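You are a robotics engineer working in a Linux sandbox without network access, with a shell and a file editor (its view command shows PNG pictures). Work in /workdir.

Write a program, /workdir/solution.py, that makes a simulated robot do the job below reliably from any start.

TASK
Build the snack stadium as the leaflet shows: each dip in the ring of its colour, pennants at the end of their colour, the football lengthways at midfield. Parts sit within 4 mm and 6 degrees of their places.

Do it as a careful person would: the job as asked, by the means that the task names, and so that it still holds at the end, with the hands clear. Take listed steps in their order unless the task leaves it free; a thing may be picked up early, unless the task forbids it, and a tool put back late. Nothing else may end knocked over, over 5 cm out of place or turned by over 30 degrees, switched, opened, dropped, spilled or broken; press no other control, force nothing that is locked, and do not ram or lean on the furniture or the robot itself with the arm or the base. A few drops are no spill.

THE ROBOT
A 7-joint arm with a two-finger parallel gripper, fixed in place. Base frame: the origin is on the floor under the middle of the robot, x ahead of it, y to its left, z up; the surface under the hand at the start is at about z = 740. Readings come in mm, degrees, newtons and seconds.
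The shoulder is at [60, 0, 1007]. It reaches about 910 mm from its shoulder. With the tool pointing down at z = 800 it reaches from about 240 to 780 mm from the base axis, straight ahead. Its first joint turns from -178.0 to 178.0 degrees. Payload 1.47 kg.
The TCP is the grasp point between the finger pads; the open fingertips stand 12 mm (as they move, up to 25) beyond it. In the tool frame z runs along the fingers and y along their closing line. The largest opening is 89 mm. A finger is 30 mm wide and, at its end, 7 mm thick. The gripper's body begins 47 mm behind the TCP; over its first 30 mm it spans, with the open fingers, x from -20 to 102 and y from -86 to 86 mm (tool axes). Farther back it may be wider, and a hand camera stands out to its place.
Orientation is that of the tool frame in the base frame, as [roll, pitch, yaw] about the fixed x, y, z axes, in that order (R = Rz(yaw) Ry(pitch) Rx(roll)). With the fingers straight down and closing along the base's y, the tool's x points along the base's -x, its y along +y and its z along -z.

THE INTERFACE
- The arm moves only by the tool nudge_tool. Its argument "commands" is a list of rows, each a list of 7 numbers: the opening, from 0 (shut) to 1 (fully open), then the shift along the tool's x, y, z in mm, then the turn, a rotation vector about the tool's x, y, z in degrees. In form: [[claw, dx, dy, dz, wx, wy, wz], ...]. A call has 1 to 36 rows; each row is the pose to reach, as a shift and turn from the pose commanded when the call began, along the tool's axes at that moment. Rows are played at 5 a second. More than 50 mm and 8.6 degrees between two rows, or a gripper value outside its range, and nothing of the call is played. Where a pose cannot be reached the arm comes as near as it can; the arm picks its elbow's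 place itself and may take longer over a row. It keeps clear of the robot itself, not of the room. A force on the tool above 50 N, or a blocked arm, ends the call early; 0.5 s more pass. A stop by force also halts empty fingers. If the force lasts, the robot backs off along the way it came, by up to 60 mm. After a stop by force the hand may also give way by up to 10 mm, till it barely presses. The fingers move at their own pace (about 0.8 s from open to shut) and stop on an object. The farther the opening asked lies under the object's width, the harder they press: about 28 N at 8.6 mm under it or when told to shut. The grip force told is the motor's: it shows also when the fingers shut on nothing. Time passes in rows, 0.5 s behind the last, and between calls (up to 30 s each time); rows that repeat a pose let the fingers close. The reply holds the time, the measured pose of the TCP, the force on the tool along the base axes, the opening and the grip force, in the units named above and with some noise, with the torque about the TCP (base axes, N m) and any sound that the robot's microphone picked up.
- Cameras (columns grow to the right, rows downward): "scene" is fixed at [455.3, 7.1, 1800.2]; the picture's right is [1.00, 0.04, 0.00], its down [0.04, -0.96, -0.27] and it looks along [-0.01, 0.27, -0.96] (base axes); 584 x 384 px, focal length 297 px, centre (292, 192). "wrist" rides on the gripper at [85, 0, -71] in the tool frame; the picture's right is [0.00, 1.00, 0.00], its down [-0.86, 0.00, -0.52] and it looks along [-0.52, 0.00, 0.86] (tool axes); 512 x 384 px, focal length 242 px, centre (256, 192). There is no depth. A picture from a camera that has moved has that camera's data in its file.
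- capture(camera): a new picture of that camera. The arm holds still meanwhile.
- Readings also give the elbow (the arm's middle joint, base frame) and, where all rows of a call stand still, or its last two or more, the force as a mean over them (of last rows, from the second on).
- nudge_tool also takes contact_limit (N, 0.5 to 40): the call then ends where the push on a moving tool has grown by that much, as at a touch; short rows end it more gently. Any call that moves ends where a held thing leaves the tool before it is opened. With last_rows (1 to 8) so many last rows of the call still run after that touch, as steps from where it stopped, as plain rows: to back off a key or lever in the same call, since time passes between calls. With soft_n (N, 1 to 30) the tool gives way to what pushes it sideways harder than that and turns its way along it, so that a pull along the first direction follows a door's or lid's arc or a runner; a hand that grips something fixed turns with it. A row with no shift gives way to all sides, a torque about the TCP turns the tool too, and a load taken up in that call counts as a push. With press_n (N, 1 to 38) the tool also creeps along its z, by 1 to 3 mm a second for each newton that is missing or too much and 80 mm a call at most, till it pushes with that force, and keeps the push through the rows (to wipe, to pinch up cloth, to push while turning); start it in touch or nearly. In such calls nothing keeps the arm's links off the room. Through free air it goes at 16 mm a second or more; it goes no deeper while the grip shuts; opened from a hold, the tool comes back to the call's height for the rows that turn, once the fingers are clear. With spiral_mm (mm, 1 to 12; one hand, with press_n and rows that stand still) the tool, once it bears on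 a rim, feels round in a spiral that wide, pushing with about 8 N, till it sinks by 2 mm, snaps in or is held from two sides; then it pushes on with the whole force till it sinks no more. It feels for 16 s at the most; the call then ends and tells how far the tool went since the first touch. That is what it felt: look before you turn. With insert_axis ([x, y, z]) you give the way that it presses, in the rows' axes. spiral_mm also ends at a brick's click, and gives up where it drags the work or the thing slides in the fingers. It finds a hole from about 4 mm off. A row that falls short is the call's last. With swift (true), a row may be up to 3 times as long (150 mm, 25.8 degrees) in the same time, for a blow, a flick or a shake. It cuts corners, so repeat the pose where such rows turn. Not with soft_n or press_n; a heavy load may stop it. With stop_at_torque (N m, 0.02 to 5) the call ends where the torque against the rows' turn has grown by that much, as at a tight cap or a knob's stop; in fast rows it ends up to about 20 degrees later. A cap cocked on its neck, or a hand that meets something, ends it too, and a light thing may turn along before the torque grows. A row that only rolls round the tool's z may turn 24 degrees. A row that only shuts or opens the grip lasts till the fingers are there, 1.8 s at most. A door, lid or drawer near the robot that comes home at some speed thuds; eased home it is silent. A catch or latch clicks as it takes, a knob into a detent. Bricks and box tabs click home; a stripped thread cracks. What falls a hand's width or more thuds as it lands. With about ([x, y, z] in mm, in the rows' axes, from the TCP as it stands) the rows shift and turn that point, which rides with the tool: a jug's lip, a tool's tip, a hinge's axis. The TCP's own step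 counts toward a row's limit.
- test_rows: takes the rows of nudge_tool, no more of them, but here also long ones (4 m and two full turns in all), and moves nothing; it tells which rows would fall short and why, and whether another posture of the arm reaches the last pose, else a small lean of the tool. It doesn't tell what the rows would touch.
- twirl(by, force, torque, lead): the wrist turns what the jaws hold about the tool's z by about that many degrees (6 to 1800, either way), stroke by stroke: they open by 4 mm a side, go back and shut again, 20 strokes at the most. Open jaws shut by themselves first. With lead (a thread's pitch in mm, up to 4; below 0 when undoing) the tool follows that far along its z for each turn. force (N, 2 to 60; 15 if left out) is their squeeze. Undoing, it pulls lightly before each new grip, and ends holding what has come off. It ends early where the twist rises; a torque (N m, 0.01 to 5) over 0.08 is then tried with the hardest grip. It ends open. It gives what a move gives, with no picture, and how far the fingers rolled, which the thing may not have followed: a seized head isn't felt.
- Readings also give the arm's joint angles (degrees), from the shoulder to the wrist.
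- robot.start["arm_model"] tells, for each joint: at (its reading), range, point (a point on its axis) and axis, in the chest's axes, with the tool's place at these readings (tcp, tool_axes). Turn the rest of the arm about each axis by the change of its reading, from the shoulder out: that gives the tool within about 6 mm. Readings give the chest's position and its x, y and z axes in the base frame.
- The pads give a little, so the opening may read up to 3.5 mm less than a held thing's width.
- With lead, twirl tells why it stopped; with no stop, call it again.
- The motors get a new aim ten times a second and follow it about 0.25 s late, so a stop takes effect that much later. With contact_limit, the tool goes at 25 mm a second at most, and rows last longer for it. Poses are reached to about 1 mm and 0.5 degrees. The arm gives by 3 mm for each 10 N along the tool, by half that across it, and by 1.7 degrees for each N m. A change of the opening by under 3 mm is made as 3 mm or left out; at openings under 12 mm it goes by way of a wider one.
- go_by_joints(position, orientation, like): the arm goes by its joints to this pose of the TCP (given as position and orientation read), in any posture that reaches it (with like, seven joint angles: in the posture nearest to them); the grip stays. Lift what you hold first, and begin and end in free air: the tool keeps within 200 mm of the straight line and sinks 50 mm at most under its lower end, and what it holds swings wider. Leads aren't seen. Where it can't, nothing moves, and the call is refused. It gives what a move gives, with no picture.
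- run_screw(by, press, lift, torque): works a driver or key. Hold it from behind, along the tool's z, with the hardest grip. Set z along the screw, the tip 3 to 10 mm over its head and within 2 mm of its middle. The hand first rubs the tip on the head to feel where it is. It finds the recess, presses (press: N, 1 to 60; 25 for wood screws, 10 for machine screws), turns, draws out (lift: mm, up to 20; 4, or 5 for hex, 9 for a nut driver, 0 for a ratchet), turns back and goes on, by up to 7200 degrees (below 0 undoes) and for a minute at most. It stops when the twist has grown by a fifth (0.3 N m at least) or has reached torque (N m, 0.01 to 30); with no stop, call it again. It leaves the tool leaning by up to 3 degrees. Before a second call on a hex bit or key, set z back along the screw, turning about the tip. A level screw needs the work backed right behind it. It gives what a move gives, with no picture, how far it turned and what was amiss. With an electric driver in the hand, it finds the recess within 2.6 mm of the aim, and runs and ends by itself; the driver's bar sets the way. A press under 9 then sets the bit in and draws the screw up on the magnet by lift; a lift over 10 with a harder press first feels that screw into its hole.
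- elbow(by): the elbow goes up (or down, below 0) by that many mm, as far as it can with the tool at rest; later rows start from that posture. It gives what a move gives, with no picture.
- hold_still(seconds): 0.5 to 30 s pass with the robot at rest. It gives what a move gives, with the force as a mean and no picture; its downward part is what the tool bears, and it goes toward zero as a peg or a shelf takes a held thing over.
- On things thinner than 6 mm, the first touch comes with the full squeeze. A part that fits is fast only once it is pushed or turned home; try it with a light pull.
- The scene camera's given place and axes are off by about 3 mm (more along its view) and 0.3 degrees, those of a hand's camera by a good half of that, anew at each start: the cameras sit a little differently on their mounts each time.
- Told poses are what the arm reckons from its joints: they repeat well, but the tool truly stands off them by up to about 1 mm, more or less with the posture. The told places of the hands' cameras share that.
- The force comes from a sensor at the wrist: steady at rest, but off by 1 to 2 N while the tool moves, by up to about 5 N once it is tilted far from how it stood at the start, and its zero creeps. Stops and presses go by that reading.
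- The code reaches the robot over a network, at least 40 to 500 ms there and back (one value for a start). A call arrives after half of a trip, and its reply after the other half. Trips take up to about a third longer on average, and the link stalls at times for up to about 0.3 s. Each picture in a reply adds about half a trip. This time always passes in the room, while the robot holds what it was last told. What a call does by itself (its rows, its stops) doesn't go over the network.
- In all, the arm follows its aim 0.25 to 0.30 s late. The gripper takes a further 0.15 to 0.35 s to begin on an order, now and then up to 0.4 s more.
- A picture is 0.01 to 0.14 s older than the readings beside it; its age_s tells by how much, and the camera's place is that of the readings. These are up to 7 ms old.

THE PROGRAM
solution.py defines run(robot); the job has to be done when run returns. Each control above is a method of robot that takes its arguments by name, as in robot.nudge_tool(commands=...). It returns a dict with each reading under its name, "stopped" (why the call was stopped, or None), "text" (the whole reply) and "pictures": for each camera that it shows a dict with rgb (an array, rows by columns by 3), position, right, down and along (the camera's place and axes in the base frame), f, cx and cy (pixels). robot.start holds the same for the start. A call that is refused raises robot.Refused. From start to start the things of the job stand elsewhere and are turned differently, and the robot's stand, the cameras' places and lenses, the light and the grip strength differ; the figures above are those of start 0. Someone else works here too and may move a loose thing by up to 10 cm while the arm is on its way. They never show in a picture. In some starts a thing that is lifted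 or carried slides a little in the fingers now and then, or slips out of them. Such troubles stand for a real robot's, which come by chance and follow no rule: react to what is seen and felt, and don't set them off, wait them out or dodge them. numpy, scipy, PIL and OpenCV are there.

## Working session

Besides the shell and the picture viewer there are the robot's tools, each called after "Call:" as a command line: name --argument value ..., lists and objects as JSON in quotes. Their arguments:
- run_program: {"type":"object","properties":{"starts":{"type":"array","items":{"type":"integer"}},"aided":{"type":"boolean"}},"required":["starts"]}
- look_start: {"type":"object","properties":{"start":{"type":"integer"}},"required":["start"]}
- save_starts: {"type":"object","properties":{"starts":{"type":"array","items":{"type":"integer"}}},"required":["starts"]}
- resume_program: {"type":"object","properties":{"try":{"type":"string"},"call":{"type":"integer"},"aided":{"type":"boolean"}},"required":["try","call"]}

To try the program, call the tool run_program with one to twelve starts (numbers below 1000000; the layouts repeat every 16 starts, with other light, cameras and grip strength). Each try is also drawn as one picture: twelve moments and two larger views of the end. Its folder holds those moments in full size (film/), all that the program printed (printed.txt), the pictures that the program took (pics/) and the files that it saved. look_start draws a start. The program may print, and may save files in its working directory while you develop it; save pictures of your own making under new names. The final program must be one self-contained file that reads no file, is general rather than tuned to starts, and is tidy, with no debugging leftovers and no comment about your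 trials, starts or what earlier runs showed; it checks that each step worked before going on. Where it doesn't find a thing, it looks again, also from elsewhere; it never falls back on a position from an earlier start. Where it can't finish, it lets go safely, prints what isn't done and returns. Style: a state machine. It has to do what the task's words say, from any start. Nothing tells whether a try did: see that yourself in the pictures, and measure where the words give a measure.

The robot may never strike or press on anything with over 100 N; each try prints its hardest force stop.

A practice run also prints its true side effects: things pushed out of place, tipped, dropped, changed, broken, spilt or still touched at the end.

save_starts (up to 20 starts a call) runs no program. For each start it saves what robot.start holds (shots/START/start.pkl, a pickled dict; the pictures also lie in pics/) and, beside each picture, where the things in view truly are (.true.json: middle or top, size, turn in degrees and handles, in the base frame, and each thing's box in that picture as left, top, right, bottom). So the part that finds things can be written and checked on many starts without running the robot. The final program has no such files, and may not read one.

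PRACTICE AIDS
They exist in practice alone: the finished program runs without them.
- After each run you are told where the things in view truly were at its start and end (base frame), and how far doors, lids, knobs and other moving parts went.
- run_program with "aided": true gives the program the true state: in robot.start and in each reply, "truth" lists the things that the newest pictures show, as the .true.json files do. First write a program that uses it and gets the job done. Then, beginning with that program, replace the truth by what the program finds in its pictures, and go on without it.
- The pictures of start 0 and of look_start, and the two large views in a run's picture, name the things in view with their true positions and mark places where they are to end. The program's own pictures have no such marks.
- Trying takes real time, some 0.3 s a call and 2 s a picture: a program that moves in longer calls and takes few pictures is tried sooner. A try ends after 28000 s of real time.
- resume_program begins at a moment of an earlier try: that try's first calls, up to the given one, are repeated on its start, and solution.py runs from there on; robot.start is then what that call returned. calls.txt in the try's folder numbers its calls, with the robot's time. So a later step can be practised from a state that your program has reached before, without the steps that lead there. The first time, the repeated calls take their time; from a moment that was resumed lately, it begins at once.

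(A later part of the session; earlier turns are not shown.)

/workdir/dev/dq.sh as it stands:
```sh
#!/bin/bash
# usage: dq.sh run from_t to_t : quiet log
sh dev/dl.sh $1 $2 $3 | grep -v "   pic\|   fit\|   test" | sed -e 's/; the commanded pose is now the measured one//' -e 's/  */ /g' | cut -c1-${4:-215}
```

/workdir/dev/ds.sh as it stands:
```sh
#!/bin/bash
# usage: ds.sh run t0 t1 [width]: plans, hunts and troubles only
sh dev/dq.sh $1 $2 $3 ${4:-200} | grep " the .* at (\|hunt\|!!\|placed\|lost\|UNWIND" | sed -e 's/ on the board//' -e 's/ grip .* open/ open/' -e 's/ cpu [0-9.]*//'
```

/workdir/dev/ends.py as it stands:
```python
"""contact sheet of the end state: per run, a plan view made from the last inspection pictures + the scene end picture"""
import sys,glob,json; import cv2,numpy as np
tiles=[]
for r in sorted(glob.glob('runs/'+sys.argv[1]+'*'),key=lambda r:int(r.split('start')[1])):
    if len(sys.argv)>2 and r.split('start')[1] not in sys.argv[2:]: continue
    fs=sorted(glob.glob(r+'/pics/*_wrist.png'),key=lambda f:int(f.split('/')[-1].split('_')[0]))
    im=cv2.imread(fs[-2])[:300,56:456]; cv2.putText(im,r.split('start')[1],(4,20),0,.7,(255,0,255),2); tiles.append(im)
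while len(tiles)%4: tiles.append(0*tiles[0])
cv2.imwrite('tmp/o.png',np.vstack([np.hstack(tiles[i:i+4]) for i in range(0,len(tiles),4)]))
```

View /workdir/tmp/o.png

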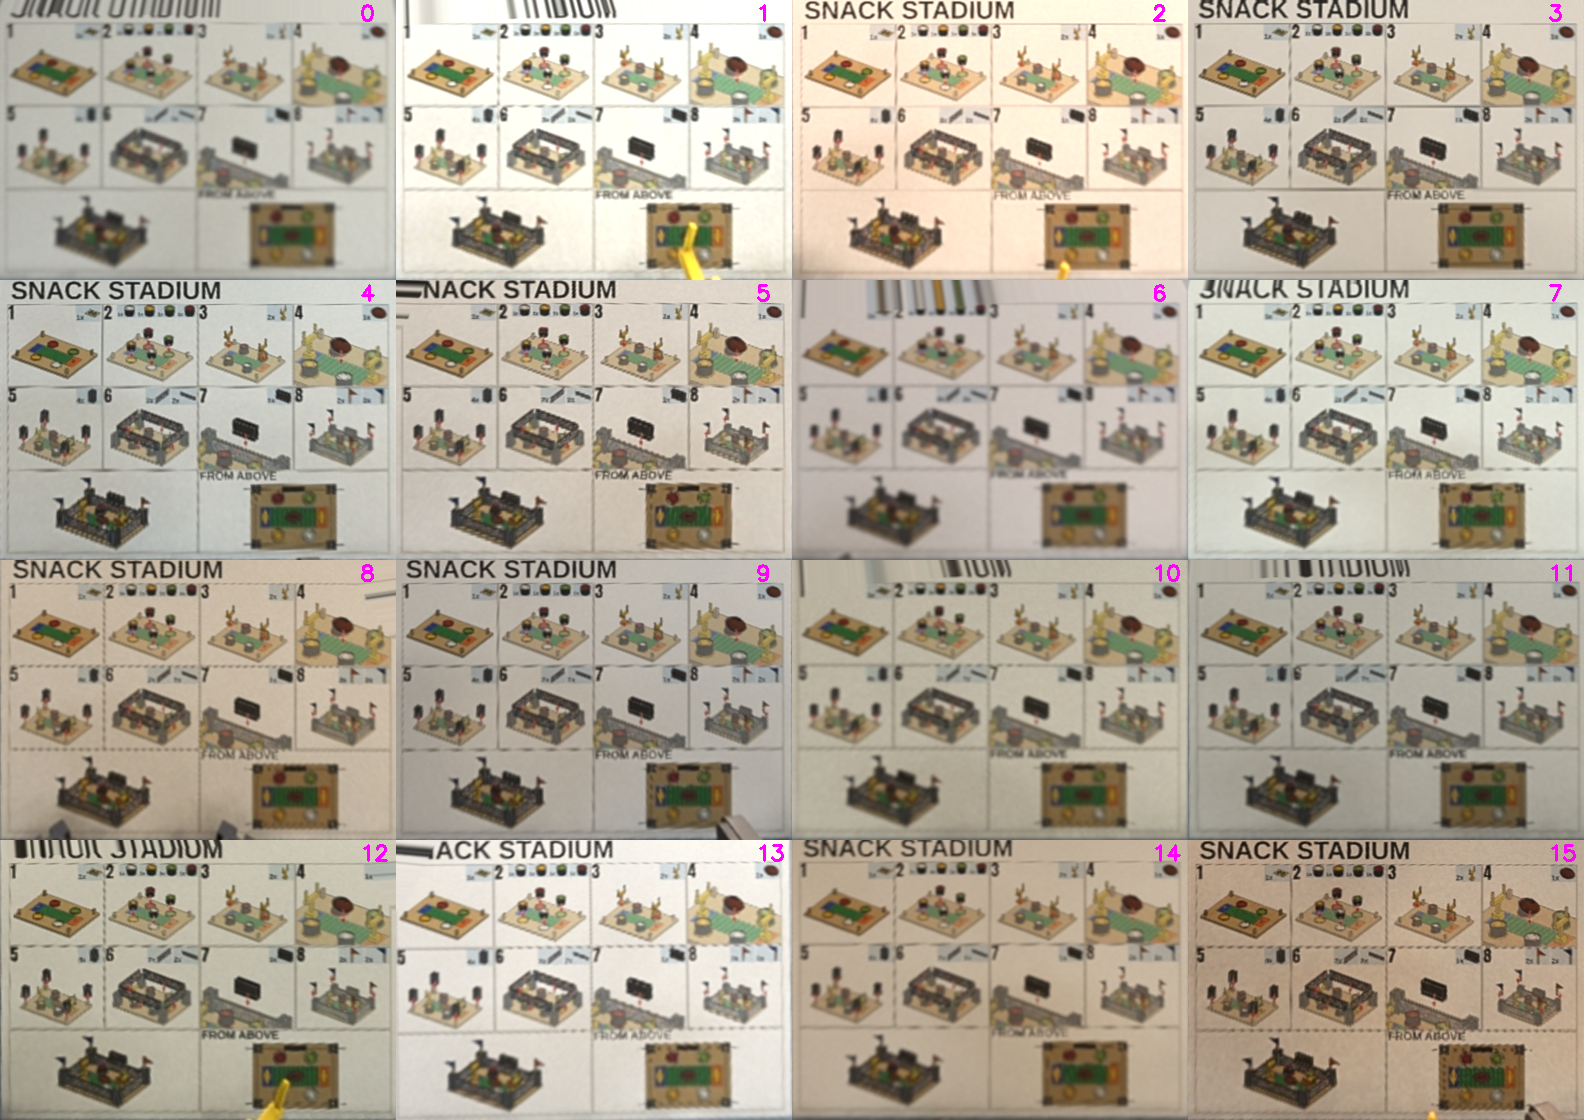

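Call:
run_program --starts '[46,47,48,49,50,51,52,53,54,55,56,57]' --aided true

```text
start 46: the program ran to its end; ended at 1142 s after 570 calls; force stops 0; side effects: none; picture: runs/049_start46/film.png
truly, at the start (base frame, mm): stadium field middle [312.0, 387.0, 761.0], turned -44.0 degrees; corner tower middle [69.0, 448.0, 778.0], turned -39.0 degrees; corner tower middle [263.0, 652.0, 778.0], turned -3.0 degrees; corner tower middle [143.0, 522.0, 778.0], turned 124.0 degrees; corner tower middle [387.0, 572.0, 778.0], turned -18.0 degrees; long stadium wall middle [99.0, 569.0, 777.0], turned 40.0 degrees; long stadium wall middle [74.0, 600.0, 777.0], turned 40.0 degrees; short stadium wall middle [48.0, 631.0, 777.0], turned 40.0 degrees; short stadium wall middle [23.0, 662.0, 777.0], turned 40.0 degrees; salsa dip middle [429.0, 188.0, 758.0], turned -102.0 degrees; guacamole dip middle [380.0, 116.0, 758.0], turned 75.0 degrees; queso dip middle [502.0, 113.0, 758.0], turned -35.0 degrees; sour cream dip middle [441.0, 58.0, 758.0], turned -32.0 degrees; goal post middle [800.0, 261.0, 792.0], turned -178.0 degrees; goal post middle [554.0, 248.0, 792.0], turned -129.0 degrees; scoreboard middle [605.0, 161.0, 767.0], turned -45.0 degrees
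truly, at the end (base frame, mm): stadium field middle [312.0, 387.0, 761.0], turned -44.0 degrees; corner tower middle [343.0, 203.0, 789.0], turned -44.0 degrees; corner tower middle [128.0, 412.0, 789.0], turned -45.0 degrees; corner tower middle [280.0, 570.0, 789.0], turned 46.0 degrees; corner tower middle [496.0, 362.0, 789.0], turned -44.0 degrees; long stadium wall middle [235.0, 308.0, 781.0], turned 136.0 degrees; long stadium wall middle [388.0, 466.0, 781.0], turned 136.0 degrees; short stadium wall middle [419.0, 282.0, 781.0], turned 46.0 degrees; short stadium wall middle [204.0, 491.0, 781.0], turned 46.0 degrees; salsa dip middle [319.0, 484.0, 770.0], turned -32.0 degrees; guacamole dip middle [408.0, 398.0, 770.0], turned 100.0 degrees; queso dip middle [216.0, 378.0, 770.0], turned 35.0 degrees; sour cream dip middle [305.0, 291.0, 770.0], turned 10.0 degrees; goal post middle [231.0, 466.0, 804.0], turned -44.0 degrees; goal post middle [393.0, 308.0, 804.0], turned -44.0 degrees; scoreboard middle [387.0, 467.0, 823.0], turned 136.0 degrees
Interrupted in CARRY: stopped in row 19: the held thing left the tool; the commanded pose is now the measured one
The snack stadium is built.

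start 47: the program ran to its end; ended at 1069 s after 529 calls; force stops 0; side effects: none; picture: runs/049_start47/film.png
truly, at the start (base frame, mm): stadium field middle [425.0, 90.0, 761.0], turned -90.0 degrees; corner tower middle [626.0, 303.0, 778.0], turned -103.0 degrees; corner tower middle [310.0, 331.0, 778.0], turned -12.0 degrees; corner tower middle [447.0, 311.0, 778.0], turned -86.0 degrees; corner tower middle [616.0, 189.0, 778.0], turned 162.0 degrees; long stadium wall middle [484.0, 385.0, 777.0], turned 1.0 degrees; long stadium wall middle [484.0, 425.0, 777.0], turned 1.0 degrees; short stadium wall middle [483.0, 465.0, 777.0], turned 1.0 degrees; short stadium wall middle [482.0, 505.0, 777.0], turned 1.0 degrees; salsa dip middle [408.0, -150.0, 758.0], turned -163.0 degrees; guacamole dip middle [289.0, -141.0, 758.0], turned -73.0 degrees; queso dip middle [385.0, -235.0, 758.0], turned -76.0 degrees; sour cream dip middle [277.0, -262.0, 758.0], turned -92.0 degrees; goal post middle [253.0, 21.0, 792.0], turned 159.0 degrees; goal post middle [642.0, 27.0, 792.0], turned 118.0 degrees; scoreboard middle [496.0, -158.0, 767.0], turned -93.0 degrees
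truly, at the end (base frame, mm): stadium field middle [425.0, 90.0, 761.0], turned -90.0 degrees; corner tower middle [315.0, 240.0, 789.0], turned -91.0 degrees; corner tower middle [535.0, -60.0, 789.0], turned -90.0 degrees; corner tower middle [315.0, -60.0, 789.0], turned -90.0 degrees; corner tower middle [535.0, 240.0, 789.0], turned -180.0 degrees; long stadium wall middle [315.0, 89.0, 781.0], turned 90.0 degrees; long stadium wall middle [535.0, 89.0, 781.0], turned 90.0 degrees; short stadium wall middle [424.0, 239.0, 781.0], turned 0.0 degrees; short stadium wall middle [424.0, -60.0, 781.0], turned 0.0 degrees; salsa dip middle [500.0, 152.0, 770.0], turned -128.0 degrees; guacamole dip middle [500.0, 28.0, 770.0], turned -40.0 degrees; queso dip middle [351.0, 152.0, 770.0], turned 2.0 degrees; sour cream dip middle [351.0, 27.0, 770.0], turned -44.0 degrees; goal post middle [425.0, 203.0, 804.0], turned 90.0 degrees; goal post middle [425.0, -23.0, 804.0], turned 90.0 degrees; scoreboard middle [535.0, 90.0, 823.0], turned -90.0 degrees
The snack stadium is built.

start 48: the program ran to its end; ended at 1301 s after 564 calls; force stops 0; side effects: none; picture: runs/049_start48/film.png
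truly, at the start (base frame, mm): stadium field middle [363.0, 322.0, 761.0], turned -45.0 degrees; corner tower middle [128.0, 437.0, 778.0], turned -80.0 degrees; corner tower middle [226.0, 529.0, 778.0], turned -32.0 degrees; corner tower middle [502.0, 532.0, 778.0], turned 21.0 degrees; corner tower middle [356.0, 610.0, 778.0], turned -23.0 degrees; long stadium wall middle [174.0, 572.0, 777.0], turned 41.0 degrees; long stadium wall middle [148.0, 602.0, 777.0], turned 41.0 degrees; short stadium wall middle [121.0, 632.0, 777.0], turned 41.0 degrees; short stadium wall middle [95.0, 662.0, 777.0], turned 41.0 degrees; salsa dip middle [512.0, 170.0, 758.0], turned -45.0 degrees; guacamole dip middle [463.0, 105.0, 758.0], turned -74.0 degrees; queso dip middle [604.0, 77.0, 758.0], turned -42.0 degrees; sour cream dip middle [508.0, 19.0, 758.0], turned -41.0 degrees; goal post middle [765.0, 302.0, 792.0], turned -16.0 degrees; goal post middle [617.0, 332.0, 792.0], turned -180.0 degrees; scoreboard middle [617.0, 151.0, 767.0], turned 131.0 degrees
truly, at the end (base frame, mm): stadium field middle [363.0, 322.0, 761.0], turned -45.0 degrees; corner tower middle [333.0, 506.0, 789.0], turned -135.0 degrees; corner tower middle [547.0, 296.0, 789.0], turned -45.0 degrees; corner tower middle [179.0, 349.0, 789.0], turned 43.0 degrees; corner tower middle [393.0, 138.0, 789.0], turned -45.0 degrees; long stadium wall middle [285.0, 244.0, 781.0], turned 136.0 degrees; long stadium wall middle [440.0, 400.0, 781.0], turned 135.0 degrees; short stadium wall middle [256.0, 426.0, 781.0], turned 46.0 degrees; short stadium wall middle [469.0, 216.0, 781.0], turned 46.0 degrees; salsa dip middle [372.0, 419.0, 770.0], turned 12.0 degrees; guacamole dip middle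 [460.0, 333.0, 770.0], turned -128.0 degrees; queso dip middle [267.0, 313.0, 770.0], turned -40.0 degrees; sour cream dip middle [356.0, 226.0, 770.0], turned -7.0 degrees; goal post middle [283.0, 401.0, 804.0], turned -45.0 degrees; goal post middle [443.0, 243.0, 804.0], turned 136.0 degrees; scoreboard middle [439.0, 401.0, 823.0], turned -44.0 degrees
The snack stadium is built.

start 49: the program ran to its end; ended at 1326 s after 651 calls; force stops 0; side effects: none; picture: runs/049_start49/film.png
truly, at the start (base frame, mm): stadium field middle [419.0, 416.0, 761.0], turned -43.0 degrees; corner tower middle [162.0, 469.0, 778.0], turned 151.0 degrees; corner tower middle [233.0, 534.0, 778.0], turned -55.0 degrees; corner tower middle [382.0, 707.0, 778.0], turned 101.0 degrees; corner tower middle [296.0, 608.0, 778.0], turned -174.0 degrees; long stadium wall middle [203.0, 601.0, 777.0], turned 45.0 degrees; long stadium wall middle [175.0, 629.0, 777.0], turned 45.0 degrees; short stadium wall middle [147.0, 658.0, 777.0], turned 45.0 degrees; short stadium wall middle [119.0, 686.0, 777.0], turned 45.0 degrees; salsa dip middle [521.0, 202.0, 758.0], turned 132.0 degrees; guacamole dip middle [484.0, 136.0, 758.0], turned -151.0 degrees; queso dip middle [597.0, 155.0, 758.0], turned 128.0 degrees; sour cream dip middle [560.0, 87.0, 758.0], turned -62.0 degrees; goal post middle [636.0, 465.0, 792.0], turned -45.0 degrees; goal post middle [709.0, 372.0, 792.0], turned 91.0 degrees; scoreboard middle [653.0, 181.0, 767.0], turned -47.0 degrees
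truly, at the end (base frame, mm): stadium field middle [419.0, 416.0, 761.0], turned -43.0 degrees; corner tower middle [454.0, 233.0, 789.0], turned 136.0 degrees; corner tower middle [604.0, 394.0, 789.0], turned -43.0 degrees; corner tower middle [384.0, 599.0, 789.0], turned 47.0 degrees; corner tower middle [235.0, 438.0, 789.0], turned 137.0 degrees; long stadium wall middle [344.0, 335.0, 781.0], turned 137.0 degrees; long stadium wall middle [495.0, 496.0, 781.0], turned 137.0 degrees; short stadium wall middle [529.0, 314.0, 781.0], turned 47.0 degrees; short stadium wall middle [309.0, 518.0, 781.0], turned 47.0 degrees; salsa dip middle [425.0, 513.0, 770.0], turned -176.0 degrees; guacamole dip middle [515.0, 429.0, 770.0], turned -128.0 degrees; queso dip middle [324.0, 405.0, 770.0], turned 163.0 degrees; sour cream dip middle [415.0, 320.0, 770.0], turned 103.0 degrees; goal post middle [502.0, 339.0, 804.0], turned -43.0 degrees; goal post middle [337.0, 493.0, 804.0], turned 137.0 degrees; scoreboard middle [493.0, 497.0, 823.0], turned 137.0 degrees
Interrupted in CARRY: stopped in row 10: the held thing left the tool; the commanded pose is now the measured one
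The snack stadium is built.

start 50: the program ran to its end; ended at 1158 s after 526 calls; force stops 0; side effects: none; picture: runs/049_start50/film.png
truly, at the start (base frame, mm): stadium field middle [378.0, 293.0, 761.0], turned -45.0 degrees; corner tower middle [114.0, 342.0, 778.0], turned -26.0 degrees; corner tower middle [186.0, 409.0, 778.0], turned -151.0 degrees; corner tower middle [322.0, 619.0, 778.0], turned 30.0 degrees; corner tower middle [391.0, 576.0, 778.0], turned 78.0 degrees; long stadium wall middle [169.0, 474.0, 777.0], turned 46.0 degrees; long stadium wall middle [140.0, 502.0, 777.0], turned 46.0 degrees; short stadium wall middle [112.0, 530.0, 777.0], turned 46.0 degrees; short stadium wall middle [83.0, 558.0, 777.0], turned 46.0 degrees; salsa dip middle [528.0, 123.0, 758.0], turned -40.0 degrees; guacamole dip middle [444.0, 42.0, 758.0], turned -32.0 degrees; queso dip middle [599.0, 84.0, 758.0], turned -53.0 degrees; sour cream dip middle [524.0, -14.0, 758.0], turned -19.0 degrees; goal post middle [599.0, 215.0, 792.0], turned 154.0 degrees; goal post middle [584.0, 373.0, 792.0], turned 4.0 degrees; scoreboard middle [782.0, 156.0, 767.0], turned -48.0 degrees
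truly, at the end (base frame, mm): stadium field middle [378.0, 293.0, 761.0], turned -45.0 degrees; corner tower middle [562.0, 265.0, 789.0], turned -135.0 degrees; corner tower middle [350.0, 478.0, 789.0], turned 135.0 degrees; corner tower middle [407.0, 109.0, 789.0], turned 45.0 degrees; corner tower middle [194.0, 322.0, 789.0], turned 134.0 degrees; long stadium wall middle [300.0, 215.0, 781.0], turned -45.0 degrees; long stadium wall middle [455.0, 372.0, 781.0], turned -45.0 degrees; short stadium wall middle [272.0, 399.0, 781.0], turned 45.0 degrees; short stadium wall middle [484.0, 187.0, 781.0], turned 45.0 degrees; salsa dip middle [387.0, 390.0, 770.0], turned 10.0 degrees; guacamole dip middle [476.0, 302.0, 770.0], turned 15.0 degrees; queso dip middle [282.0, 285.0, 770.0], turned 10.0 degrees; sour cream dip middle [370.0, 198.0, 770.0], turned 14.0 degrees; goal post middle [458.0, 214.0, 804.0], turned 135.0 degrees; goal post middle [298.0, 373.0, 804.0], turned -45.0 degrees; scoreboard middle [456.0, 371.0, 823.0], turned -45.0 degrees
The snack stadium is built.

start 51: the program ran to its end; ended at 1158 s after 579 calls; force stops 0; side effects: none; picture: runs/049_start51/film.png
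truly, at the start (base frame, mm): stadium field middle [343.0, 400.0, 761.0], turned -45.0 degrees; corner tower middle [87.0, 438.0, 778.0], turned -43.0 degrees; corner tower middle [169.0, 546.0, 778.0], turned -145.0 degrees; corner tower middle [128.0, 483.0, 778.0], turned 111.0 degrees; corner tower middle [222.0, 590.0, 778.0], turned -7.0 degrees; long stadium wall middle [151.0, 636.0, 777.0], turned 43.0 degrees; long stadium wall middle [124.0, 666.0, 777.0], turned 43.0 degrees; short stadium wall middle [97.0, 695.0, 777.0], turned 43.0 degrees; short stadium wall middle [70.0, 725.0, 777.0], turned 43.0 degrees; salsa dip middle [477.0, 202.0, 758.0], turned -45.0 degrees; guacamole dip middle [417.0, 154.0, 758.0], turned 160.0 degrees; queso dip middle [528.0, 151.0, 758.0], turned -46.0 degrees; sour cream dip middle [460.0, 90.0, 758.0], turned 51.0 degrees; goal post middle [526.0, 461.0, 792.0], turned 32.0 degrees; goal post middle [598.0, 335.0, 792.0], turned -59.0 degrees; scoreboard middle [533.0, 246.0, 767.0], turned -30.0 degrees
truly, at the end (base frame, mm): stadium field middle [343.0, 400.0, 761.0], turned -45.0 degrees; corner tower middle [527.0, 372.0, 789.0], turned -45.0 degrees; corner tower middle [371.0, 215.0, 789.0], turned -135.0 degrees; corner tower middle [159.0, 428.0, 789.0], turned 44.0 degrees; corner tower middle [315.0, 583.0, 789.0], turned -45.0 degrees; long stadium wall middle [265.0, 321.0, 781.0], turned 135.0 degrees; long stadium wall middle [420.0, 478.0, 781.0], turned 135.0 degrees; short stadium wall middle [448.0, 293.0, 781.0], turned 45.0 degrees; short stadium wall middle [237.0, 505.0, 781.0], turned 45.0 degrees; salsa dip middle [352.0, 497.0, 770.0], turned -17.0 degrees; guacamole dip middle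 [440.0, 409.0, 770.0], turned -152.0 degrees; queso dip middle [247.0, 391.0, 770.0], turned 76.0 degrees; sour cream dip middle [335.0, 303.0, 770.0], turned 108.0 degrees; goal post middle [263.0, 479.0, 804.0], turned -45.0 degrees; goal post middle [423.0, 320.0, 804.0], turned -45.0 degrees; scoreboard middle [420.0, 478.0, 823.0], turned 135.0 degrees
The snack stadium is built.

start 52: the program ran to its end; ended at 1261 s after 584 calls; force stops 0; side effects: none; picture: runs/049_start52/film.png
truly, at the start (base frame, mm): stadium field middle [427.0, -68.0, 761.0], turned -89.0 degrees; corner tower middle [304.0, 145.0, 778.0], turned -96.0 degrees; corner tower middle [598.0, 215.0, 778.0], turned -97.0 degrees; corner tower middle [428.0, 189.0, 778.0], turned -147.0 degrees; corner tower middle [617.0, -38.0, 778.0], turned -159.0 degrees; long stadium wall middle [417.0, 249.0, 777.0], turned 0.0 degrees; long stadium wall middle [417.0, 289.0, 777.0], turned 0.0 degrees; short stadium wall middle [417.0, 329.0, 777.0], turned 0.0 degrees; short stadium wall middle [417.0, 369.0, 777.0], turned 0.0 degrees; salsa dip middle [436.0, -287.0, 758.0], turned -92.0 degrees; guacamole dip middle [319.0, -289.0, 758.0], turned 93.0 degrees; queso dip middle [383.0, -360.0, 758.0], turned -92.0 degrees; sour cream dip middle [292.0, -372.0, 758.0], turned 10.0 degrees; goal post middle [628.0, -376.0, 792.0], turned -146.0 degrees; goal post middle [600.0, -252.0, 792.0], turned 156.0 degrees; scoreboard middle [449.0, -391.0, 767.0], turned -85.0 degrees
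truly, at the end (base frame, mm): stadium field middle [427.0, -68.0, 761.0], turned -89.0 degrees; corner tower middle [319.0, -219.0, 789.0], turned -179.0 degrees; corner tower middle [539.0, -216.0, 789.0], turned -89.0 degrees; corner tower middle [315.0, 81.0, 789.0], turned -89.0 degrees; corner tower middle [535.0, 83.0, 789.0], turned -179.0 degrees; long stadium wall middle [317.0, -69.0, 781.0], turned -89.0 degrees; long stadium wall middle [537.0, -66.0, 781.0], turned -89.0 degrees; short stadium wall middle [428.0, -217.0, 781.0], turned 1.0 degrees; short stadium wall middle [424.0, 82.0, 781.0], turned 1.0 degrees; salsa dip middle [501.0, -5.0, 770.0], turned -15.0 degrees; guacamole dip middle [503.0, -129.0, 770.0], turned 141.0 degrees; queso dip middle [353.0, -7.0, 770.0], turned -59.0 degrees; sour cream dip middle [355.0, -131.0, 770.0], turned 42.0 degrees; goal post middle [428.0, -181.0, 804.0], turned -89.0 degrees; goal post middle [425.0, 45.0, 804.0], turned -89.0 degrees; scoreboard middle [537.0, -66.0, 823.0], turned 91.0 degrees
Interrupted in GRASP: stopped in row 5: the held thing left the tool; the commanded pose is now the measured one
The snack stadium is built.

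start 53: the program ran to its end; ended at 1133 s after 564 calls; force stops 0; side effects: none; picture: runs/049_start53/film.png
truly, at the start (base frame, mm): stadium field middle [308.0, 364.0, 761.0], turned -45.0 degrees; corner tower middle [44.0, 457.0, 778.0], turned 93.0 degrees; corner tower middle [115.0, 489.0, 778.0], turned -43.0 degrees; corner tower middle [220.0, 574.0, 778.0], turned 120.0 degrees; corner tower middle [345.0, 587.0, 778.0], turned -77.0 degrees; long stadium wall middle [143.0, 632.0, 777.0], turned 43.0 degrees; long stadium wall middle [116.0, 661.0, 777.0], turned 43.0 degrees; short stadium wall middle [89.0, 690.0, 777.0], turned 43.0 degrees; short stadium wall middle [61.0, 719.0, 777.0], turned 43.0 degrees; salsa dip middle [458.0, 193.0, 758.0], turned 21.0 degrees; guacamole dip middle [381.0, 133.0, 758.0], turned -35.0 degrees; queso dip middle [558.0, 133.0, 758.0], turned 38.0 degrees; sour cream dip middle [495.0, 82.0, 758.0], turned -75.0 degrees; goal post middle [449.0, 485.0, 792.0], turned 10.0 degrees; goal post middle [569.0, 371.0, 792.0], turned 137.0 degrees; scoreboard middle [655.0, 80.0, 767.0], turned -30.0 degrees
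truly, at the end (base frame, mm): stadium field middle [308.0, 364.0, 761.0], turned -45.0 degrees; corner tower middle [336.0, 180.0, 789.0], turned 45.0 degrees; corner tower middle [491.0, 336.0, 789.0], turned -46.0 degrees; corner tower middle [279.0, 548.0, 789.0], turned 136.0 degrees; corner tower middle [124.0, 392.0, 789.0], turned -46.0 degrees; long stadium wall middle [229.0, 286.0, 781.0], turned -45.0 degrees; long stadium wall middle [386.0, 442.0, 781.0], turned 135.0 degrees; short stadium wall middle [413.0, 258.0, 781.0], turned 45.0 degrees; short stadium wall middle [202.0, 469.0, 781.0], turned 45.0 degrees; salsa dip middle [317.0, 461.0, 770.0], turned 84.0 degrees; guacamole dip middle [405.0, 373.0, 770.0], turned 43.0 degrees; queso dip middle [212.0, 356.0, 770.0], turned 52.0 degrees; sour cream dip middle [300.0, 268.0, 770.0], turned -42.0 degrees; goal post middle [228.0, 444.0, 804.0], turned -45.0 degrees; goal post middle [388.0, 285.0, 804.0], turned 135.0 degrees; scoreboard middle [385.0, 443.0, 823.0], turned 135.0 degrees
The snack stadium is built.

start 54: the program ran to its end; ended at 1349 s after 594 calls; force stops 0; side effects: none; picture: runs/049_start54/film.png
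truly, at the start (base frame, mm): stadium field middle [449.0, 364.0, 761.0], turned -45.0 degrees; corner tower middle [54.0, 574.0, 778.0], turned 52.0 degrees; corner tower middle [257.0, 483.0, 778.0], turned 130.0 degrees; corner tower middle [494.0, 610.0, 778.0], turned 171.0 degrees; corner tower middle [330.0, 554.0, 778.0], turned 1.0 degrees; long stadium wall middle [256.0, 572.0, 777.0], turned 42.0 degrees; long stadium wall middle [229.0, 601.0, 777.0], turned 42.0 degrees; short stadium wall middle [202.0, 631.0, 777.0], turned 42.0 degrees; short stadium wall middle [175.0, 660.0, 777.0], turned 42.0 degrees; salsa dip middle [602.0, 172.0, 758.0], turned -44.0 degrees; guacamole dip middle [456.0, 92.0, 758.0], turned -74.0 degrees; queso dip middle [642.0, 99.0, 758.0], turned -32.0 degrees; sour cream dip middle [548.0, 65.0, 758.0], turned -49.0 degrees; goal post middle [831.0, 299.0, 792.0], turned 158.0 degrees; goal post middle [679.0, 306.0, 792.0], turned 136.0 degrees; scoreboard middle [665.0, 186.0, 767.0], turned -46.0 degrees
truly, at the end (base frame, mm): stadium field middle [449.0, 364.0, 761.0], turned -45.0 degrees; corner tower middle [633.0, 336.0, 789.0], turned 45.0 degrees; corner tower middle [477.0, 180.0, 789.0], turned 135.0 degrees; corner tower middle [265.0, 392.0, 789.0], turned 135.0 degrees; corner tower middle [420.0, 548.0, 789.0], turned -45.0 degrees; long stadium wall middle [371.0, 286.0, 781.0], turned -45.0 degrees; long stadium wall middle [526.0, 442.0, 781.0], turned -45.0 degrees; short stadium wall middle [343.0, 470.0, 781.0], turned 45.0 degrees; short stadium wall middle [554.0, 258.0, 781.0], turned 45.0 degrees; salsa dip middle [458.0, 460.0, 770.0], turned -49.0 degrees; guacamole dip middle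 [545.0, 374.0, 770.0], turned -35.0 degrees; queso dip middle [353.0, 356.0, 770.0], turned -53.0 degrees; sour cream dip middle [441.0, 268.0, 770.0], turned -25.0 degrees; goal post middle [529.0, 284.0, 804.0], turned 135.0 degrees; goal post middle [369.0, 444.0, 804.0], turned 135.0 degrees; scoreboard middle [527.0, 442.0, 823.0], turned -45.0 degrees
Interrupted in CARRY: stopped in row 6: the held thing left the tool; the commanded pose is now the measured one
The snack stadium is built.

start 55: the program ran to its end; ended at 1151 s after 530 calls; force stops 0; side effects: none; picture: runs/049_start55/film.png
truly, at the start (base frame, mm): stadium field middle [548.0, 92.0, 761.0], turned -170.0 degrees; corner tower middle [436.0, 324.0, 778.0], turned -58.0 degrees; corner tower middle [621.0, 301.0, 778.0], turned 41.0 degrees; corner tower middle [512.0, 290.0, 778.0], turned -115.0 degrees; corner tower middle [383.0, 419.0, 778.0], turned 138.0 degrees; long stadium wall middle [566.0, 375.0, 777.0], turned 2.0 degrees; long stadium wall middle [564.0, 415.0, 777.0], turned 2.0 degrees; short stadium wall middle [563.0, 455.0, 777.0], turned 2.0 degrees; short stadium wall middle [561.0, 495.0, 777.0], turned 2.0 degrees; salsa dip middle [487.0, -128.0, 758.0], turned -76.0 degrees; guacamole dip middle [394.0, -122.0, 758.0], turned 0.0 degrees; queso dip middle [493.0, -260.0, 758.0], turned -105.0 degrees; sour cream dip middle [414.0, -238.0, 758.0], turned -162.0 degrees; goal post middle [604.0, -107.0, 792.0], turned -98.0 degrees; goal post middle [690.0, -150.0, 792.0], turned -43.0 degrees; scoreboard middle [829.0, -184.0, 767.0], turned 179.0 degrees
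truly, at the end (base frame, mm): stadium field middle [548.0, 92.0, 761.0], turned -170.0 degrees; corner tower middle [381.0, 174.0, 789.0], turned -173.0 degrees; corner tower middle [716.0, 11.0, 789.0], turned 10.0 degrees; corner tower middle [677.0, 227.0, 789.0], turned -170.0 degrees; corner tower middle [420.0, -42.0, 789.0], turned 10.0 degrees; long stadium wall middle [567.0, -16.0, 781.0], turned 10.0 degrees; long stadium wall middle [529.0, 200.0, 781.0], turned 10.0 degrees; short stadium wall middle [400.0, 66.0, 781.0], turned -80.0 degrees; short stadium wall middle [696.0, 119.0, 781.0], turned 100.0 degrees; salsa dip middle [623.0, 30.0, 770.0], turned -61.0 degrees; guacamole dip middle [501.0, 8.0, 770.0], turned 14.0 degrees; queso dip middle [597.0, 176.0, 770.0], turned -31.0 degrees; sour cream dip middle [475.0, 155.0, 770.0], turned -103.0 degrees; goal post middle [437.0, 73.0, 804.0], turned 10.0 degrees; goal post middle [659.0, 113.0, 804.0], turned 10.0 degrees; scoreboard middle [567.0, -16.0, 823.0], turned -170.0 degrees
The snack stadium is built.

start 56: the program ran to its end; ended at 1209 s after 575 calls; force stops 0; side effects: none; picture: runs/049_start56/film.png
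truly, at the start (base frame, mm): stadium field middle [335.0, 340.0, 761.0], turned -41.0 degrees; corner tower middle [91.0, 405.0, 778.0], turned 97.0 degrees; corner tower middle [166.0, 481.0, 778.0], turned -52.0 degrees; corner tower middle [360.0, 594.0, 778.0], turned -94.0 degrees; corner tower middle [469.0, 486.0, 778.0], turned 100.0 degrees; long stadium wall middle [161.0, 568.0, 777.0], turned 37.0 degrees; long stadium wall middle [137.0, 600.0, 777.0], turned 37.0 degrees; short stadium wall middle [113.0, 632.0, 777.0], turned 37.0 degrees; short stadium wall middle [89.0, 664.0, 777.0], turned 37.0 degrees; salsa dip middle [501.0, 160.0, 758.0], turned 105.0 degrees; guacamole dip middle [400.0, 61.0, 758.0], turned -74.0 degrees; queso dip middle [545.0, 74.0, 758.0], turned -44.0 degrees; sour cream dip middle [455.0, -3.0, 758.0], turned -127.0 degrees; goal post middle [567.0, 244.0, 792.0], turned 5.0 degrees; goal post middle [658.0, 321.0, 792.0], turned -82.0 degrees; scoreboard middle [627.0, 153.0, 767.0], turned -59.0 degrees
truly, at the end (base frame, mm): stadium field middle [335.0, 340.0, 761.0], turned -42.0 degrees; corner tower middle [520.0, 323.0, 789.0], turned 49.0 degrees; corner tower middle [374.0, 158.0, 789.0], turned -41.0 degrees; corner tower middle [149.0, 357.0, 789.0], turned -132.0 degrees; corner tower middle [296.0, 522.0, 789.0], turned 139.0 degrees; long stadium wall middle [262.0, 257.0, 781.0], turned 138.0 degrees; long stadium wall middle [408.0, 421.0, 781.0], turned 138.0 degrees; short stadium wall middle [222.0, 439.0, 781.0], turned 48.0 degrees; short stadium wall middle [447.0, 241.0, 781.0], turned 48.0 degrees; salsa dip middle [338.0, 437.0, 770.0], turned 155.0 degrees; guacamole dip middle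 [431.0, 355.0, 770.0], turned -37.0 degrees; queso dip middle [239.0, 326.0, 770.0], turned 6.0 degrees; sour cream dip middle [333.0, 244.0, 770.0], turned -76.0 degrees; goal post middle [419.0, 265.0, 804.0], turned -41.0 degrees; goal post middle [250.0, 414.0, 804.0], turned -42.0 degrees; scoreboard middle [407.0, 422.0, 823.0], turned 138.0 degrees
Interrupted in CARRY: stopped in row 5: the held thing left the tool; the commanded pose is now the measured one
The snack stadium is built.

start 57: the program ran to its end; ended at 1167 s after 568 calls; force stops 0; side effects: none; picture: runs/049_start57/film.png
truly, at the start (base frame, mm): stadium field middle [405.0, 20.0, 761.0], turned -90.0 degrees; corner tower middle [320.0, 259.0, 778.0], turned -164.0 degrees; corner tower middle [410.0, 261.0, 778.0], turned 5.0 degrees; corner tower middle [665.0, 293.0, 778.0], turned -77.0 degrees; corner tower middle [573.0, 236.0, 778.0], turned -124.0 degrees; long stadium wall middle [395.0, 335.0, 777.0], turned -10.0 degrees; long stadium wall middle [402.0, 374.0, 777.0], turned -10.0 degrees; short stadium wall middle [408.0, 414.0, 777.0], turned -10.0 degrees; short stadium wall middle [415.0, 453.0, 777.0], turned -10.0 degrees; salsa dip middle [376.0, -197.0, 758.0], turned -96.0 degrees; guacamole dip middle [303.0, -193.0, 758.0], turned -87.0 degrees; queso dip middle [383.0, -267.0, 758.0], turned -1.0 degrees; sour cream dip middle [277.0, -282.0, 758.0], turned -95.0 degrees; goal post middle [591.0, -41.0, 792.0], turned 113.0 degrees; goal post middle [619.0, -267.0, 792.0], turned 80.0 degrees; scoreboard middle [598.0, -137.0, 767.0], turned -91.0 degrees
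truly, at the end (base frame, mm): stadium field middle [405.0, 20.0, 761.0], turned -90.0 degrees; corner tower middle [516.0, -129.0, 789.0], turned -180.0 degrees; corner tower middle [296.0, -131.0, 789.0], turned 0.0 degrees; corner tower middle [294.0, 169.0, 789.0], turned -90.0 degrees; corner tower middle [514.0, 171.0, 789.0], turned -180.0 degrees; long stadium wall middle [514.0, 20.0, 781.0], turned 90.0 degrees; long stadium wall middle [295.0, 19.0, 781.0], turned 90.0 degrees; short stadium wall middle [406.0, -130.0, 781.0], turned 0.0 degrees; short stadium wall middle [404.0, 170.0, 781.0], turned 0.0 degrees; salsa dip middle [479.0, 82.0, 770.0], turned -31.0 degrees; guacamole dip middle [480.0, -42.0, 770.0], turned -6.0 degrees; queso dip middle [331.0, 82.0, 770.0], turned 69.0 degrees; sour cream dip middle [332.0, -42.0, 770.0], turned -60.0 degrees; goal post middle [405.0, 133.0, 804.0], turned 90.0 degrees; goal post middle [405.0, -92.0, 804.0], turned 91.0 degrees; scoreboard middle [515.0, 20.0, 823.0], turned -90.0 degrees
The snack stadium is built.
```

```bash
cd /workdir; python tmp/sum.py 049 | grep -v "true in hand.*pennant\|SURVEY call [23]$" | sed 's/stopped in row.*//' | cut -c1-140; for r in 46 49 52 54 56; do echo == $r; sh dev/ds.sh 049_start$r 0 2000 150 | grep -A5 "!! Int" | grep "hunt\|REST" | cut -c1-150; done; python dev/ends.py 049; grep -c CRASH runs/04[89]*/debug.txt | grep -v ":0"
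```

```text
== 049_start46 1142.4 !! The snack stadium is built.
   football at (0, 0) |  366.1 !! Interrupted in CARRY: 
   football at (0, 0) |  371.5 SEARCH call 193
   inserts 20 spirals 0 final (1.5, 0.0)
   true in hand: pic 111 t 805.2 short wall [ 0.1 -0.   3.7] tilt 2 vs 0.2
== 049_start47 1069.3 !! The snack stadium is built.
   inserts 20 spirals 0 final (1.8, 0.3)
== 049_start48 1301.2 !! The snack stadium is built.
   red dip at (-62, 74) |  265.4 SEARCH call 116
   inserts 20 spirals 0 final (1.6, 0.2)
== 049_start49 1326.2 !! The snack stadium is built.
   white dip at (62, -74) |  207.3 !! Interrupted in CARRY: 
   white dip at (62, -74) |  213.0 SEARCH call 103
   white dip at (62, -74) |  418.5 SEARCH call 201
   inserts 20 spirals 0 final (2.1, 0.3)
   true in hand: pic 44 t 314.7 white dip [-1.4  0.6 -1.5] tilt 4 vs 0.2
   true in hand: pic 45 t 316.3 white dip [-1.  -0.1 -1.9] tilt 4 vs 0.2
== 049_start50 1157.8 !! The snack stadium is built.
   inserts 20 spirals 0 final (1.6, 1.0)
== 049_start51 1158.1 !! The snack stadium is built.
   goal post at (113, 0) |  279.3 held s0.47 n156 [ 0.12 -0.28 0.12 -0. -0.01 0.04] SLID [ 0. 0. -4.85 0. 0. 0. ]
   scoreboard at (0, 110) |  947.1 held s0.42 n139 [ 0.47 -0.17 0.48 0. 0.1 -0.01] SLID [ 0. 0. -12.79 0. 0. 0. ]
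   inserts 22 spirals 0 final (1.9, 0.9)
   true in hand: pic 103 t 724.2 long wall [ 7.6 -0.5  2.2] tilt 0 vs 0.3
   true in hand: pic 104 t 727.1 long wall [7.4 0.1 2.7] tilt 0 vs 0.3
   true in hand: pic 105 t 737.0 long wall [5.3 0.2 0.7] tilt 1 vs 1.4
   true in hand: pic 106 t 739.6 long wall [ 4.8 -0.5  1.4] tilt 0 vs 0.4
   true in hand: pic 125 t 947.1 scoreboard [ 0.8  0.2 12.2] tilt 0 vs 0.2
== 049_start52 1261.3 !! The snack stadium is built.
   tower at (-150, -110) |  482.3 !! Interrupted in GRASP: 
   tower at (-150, -110) |  487.9 SEARCH call 238
   inserts 20 spirals 0 final (2.5, 0.5)
== 049_start53 1133.4 !! The snack stadium is built.
   yellow dip at (-62, -74) |  157.0 SEARCH call 74
   inserts 20 spirals 0 final (2.1, 0.4)
== 049_start54 1348.5 !! The snack stadium is built.
   tower at (-150, -110) |  502.8 !! Interrupted in CARRY: 
   tower at (-150, -110) |  509.0 SEARCH call 237
   tower at (-150, -110) |  722.0 held s0.58 n299 [-0.1 0.01 0.44 0.15 0.14 0.13] SLID [-0. -0. -3.39 0. 0. -0. ]
   orange pennant at (150, 110) | 1279.7 placed orange pennant [-1. -0.94 0.04 0.04 0. 5.75] BAD
   inserts 21 spirals 0 final (2.3, 0.7)
== 049_start55 1150.7 !! The snack stadium is built.
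   inserts 20 spirals 0 final (2.5, 0.5)
== 049_start56 1208.6 !! The snack stadium is built.
   goal post at (-113, 0) |  333.2 held s0.47 n139 [-0.03 -0.2 0.22 0.02 -0.09 0.08] SLID [ 0. 0. -5. -0. 0. -0.]
   short wall at (150, 0) |  798.2 !! Interrupted in CARRY: 
   short wall at (150, 0) |  803.9 SEARCH call 383
   inserts 20 spirals 0 final (2.6, 0.1)
   true in hand: pic 49 t 333.2 goal post [-0.1 -0.6  5.7] tilt 0 vs 0.1
== 049_start57 1166.8 !! The snack stadium is built.
   yellow dip at (-62, -74) |  167.0 SEARCH call 76
   inserts 20 spirals 0 final (2.2, 0.2)
== 46
 398.6 hunt football 70 pics 5 [469.7 239.5 758.9] u[-0. -0. 1.] marks [2.36 1.14] []
 432.7 hunt football 25 pics 5 [470.1 239.5 758.9] u[-0. -0. 1.] marks [4.26 1.74] []
== 49
 241.5 hunt white dip 70 pics 5 [572.6 104.8 761.1] u[ 0.61 -0.79 0.09] marks [0.] [([572.0, 104.0, 763.0], 85)]
 275.7 hunt white dip 25 pics 5 [570.9 104.9 762. ] u[ 0.62 -0.78 0.03] marks [0.] [([572.0, 104.0, 763.0], 85)]
 275.7 the white dip at (62, -74) cost 22.0 open 69/69 at [-15.75 0. 34.26] w 49 REST [574. 255. 736.] u[ 0. 
== 52
 518.3 hunt tower 70 pics 5 [296.6 145.3 777.6] u[0. 0. 1.] marks [ 1.93 -0.16] [([297.0, 145.0, 778.0], 0)]
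 552.9 hunt tower 25 pics 5 [296.9 145.1 777.6] u[0. 0. 1.] marks [ 4.69 -0.31] [([297.0, 145.0, 778.0], 0)]
== 54
 540.9 hunt tower 70 pics 5 [259.7 466.6 776.8] u[-0. 0. 1.] marks [ 1.56 -0.14] [([259.0, 466.0, 778.0], 0)]
 582.9 hunt tower 25 pics 5 [259.6 466.5 776.8] u[-0. 0. 1.] marks [ 3.53 -0.25] [([259.0, 466.0, 778.0], 0)]
== 56
 831.0 hunt short wall 70 pics 5 [ 91. 665.5 776.9] u[-0. -0. 1.] marks [ 0.15 -0.32] [([91.0, 666.0, 777.0], 0)]
 867.0 hunt short wall 25 pics 5 [ 91. 665.5 776.9] u[-0. -0. 1.] marks [ 0.09 -0.21] [([91.0, 666.0, 777.0], 0)]
```

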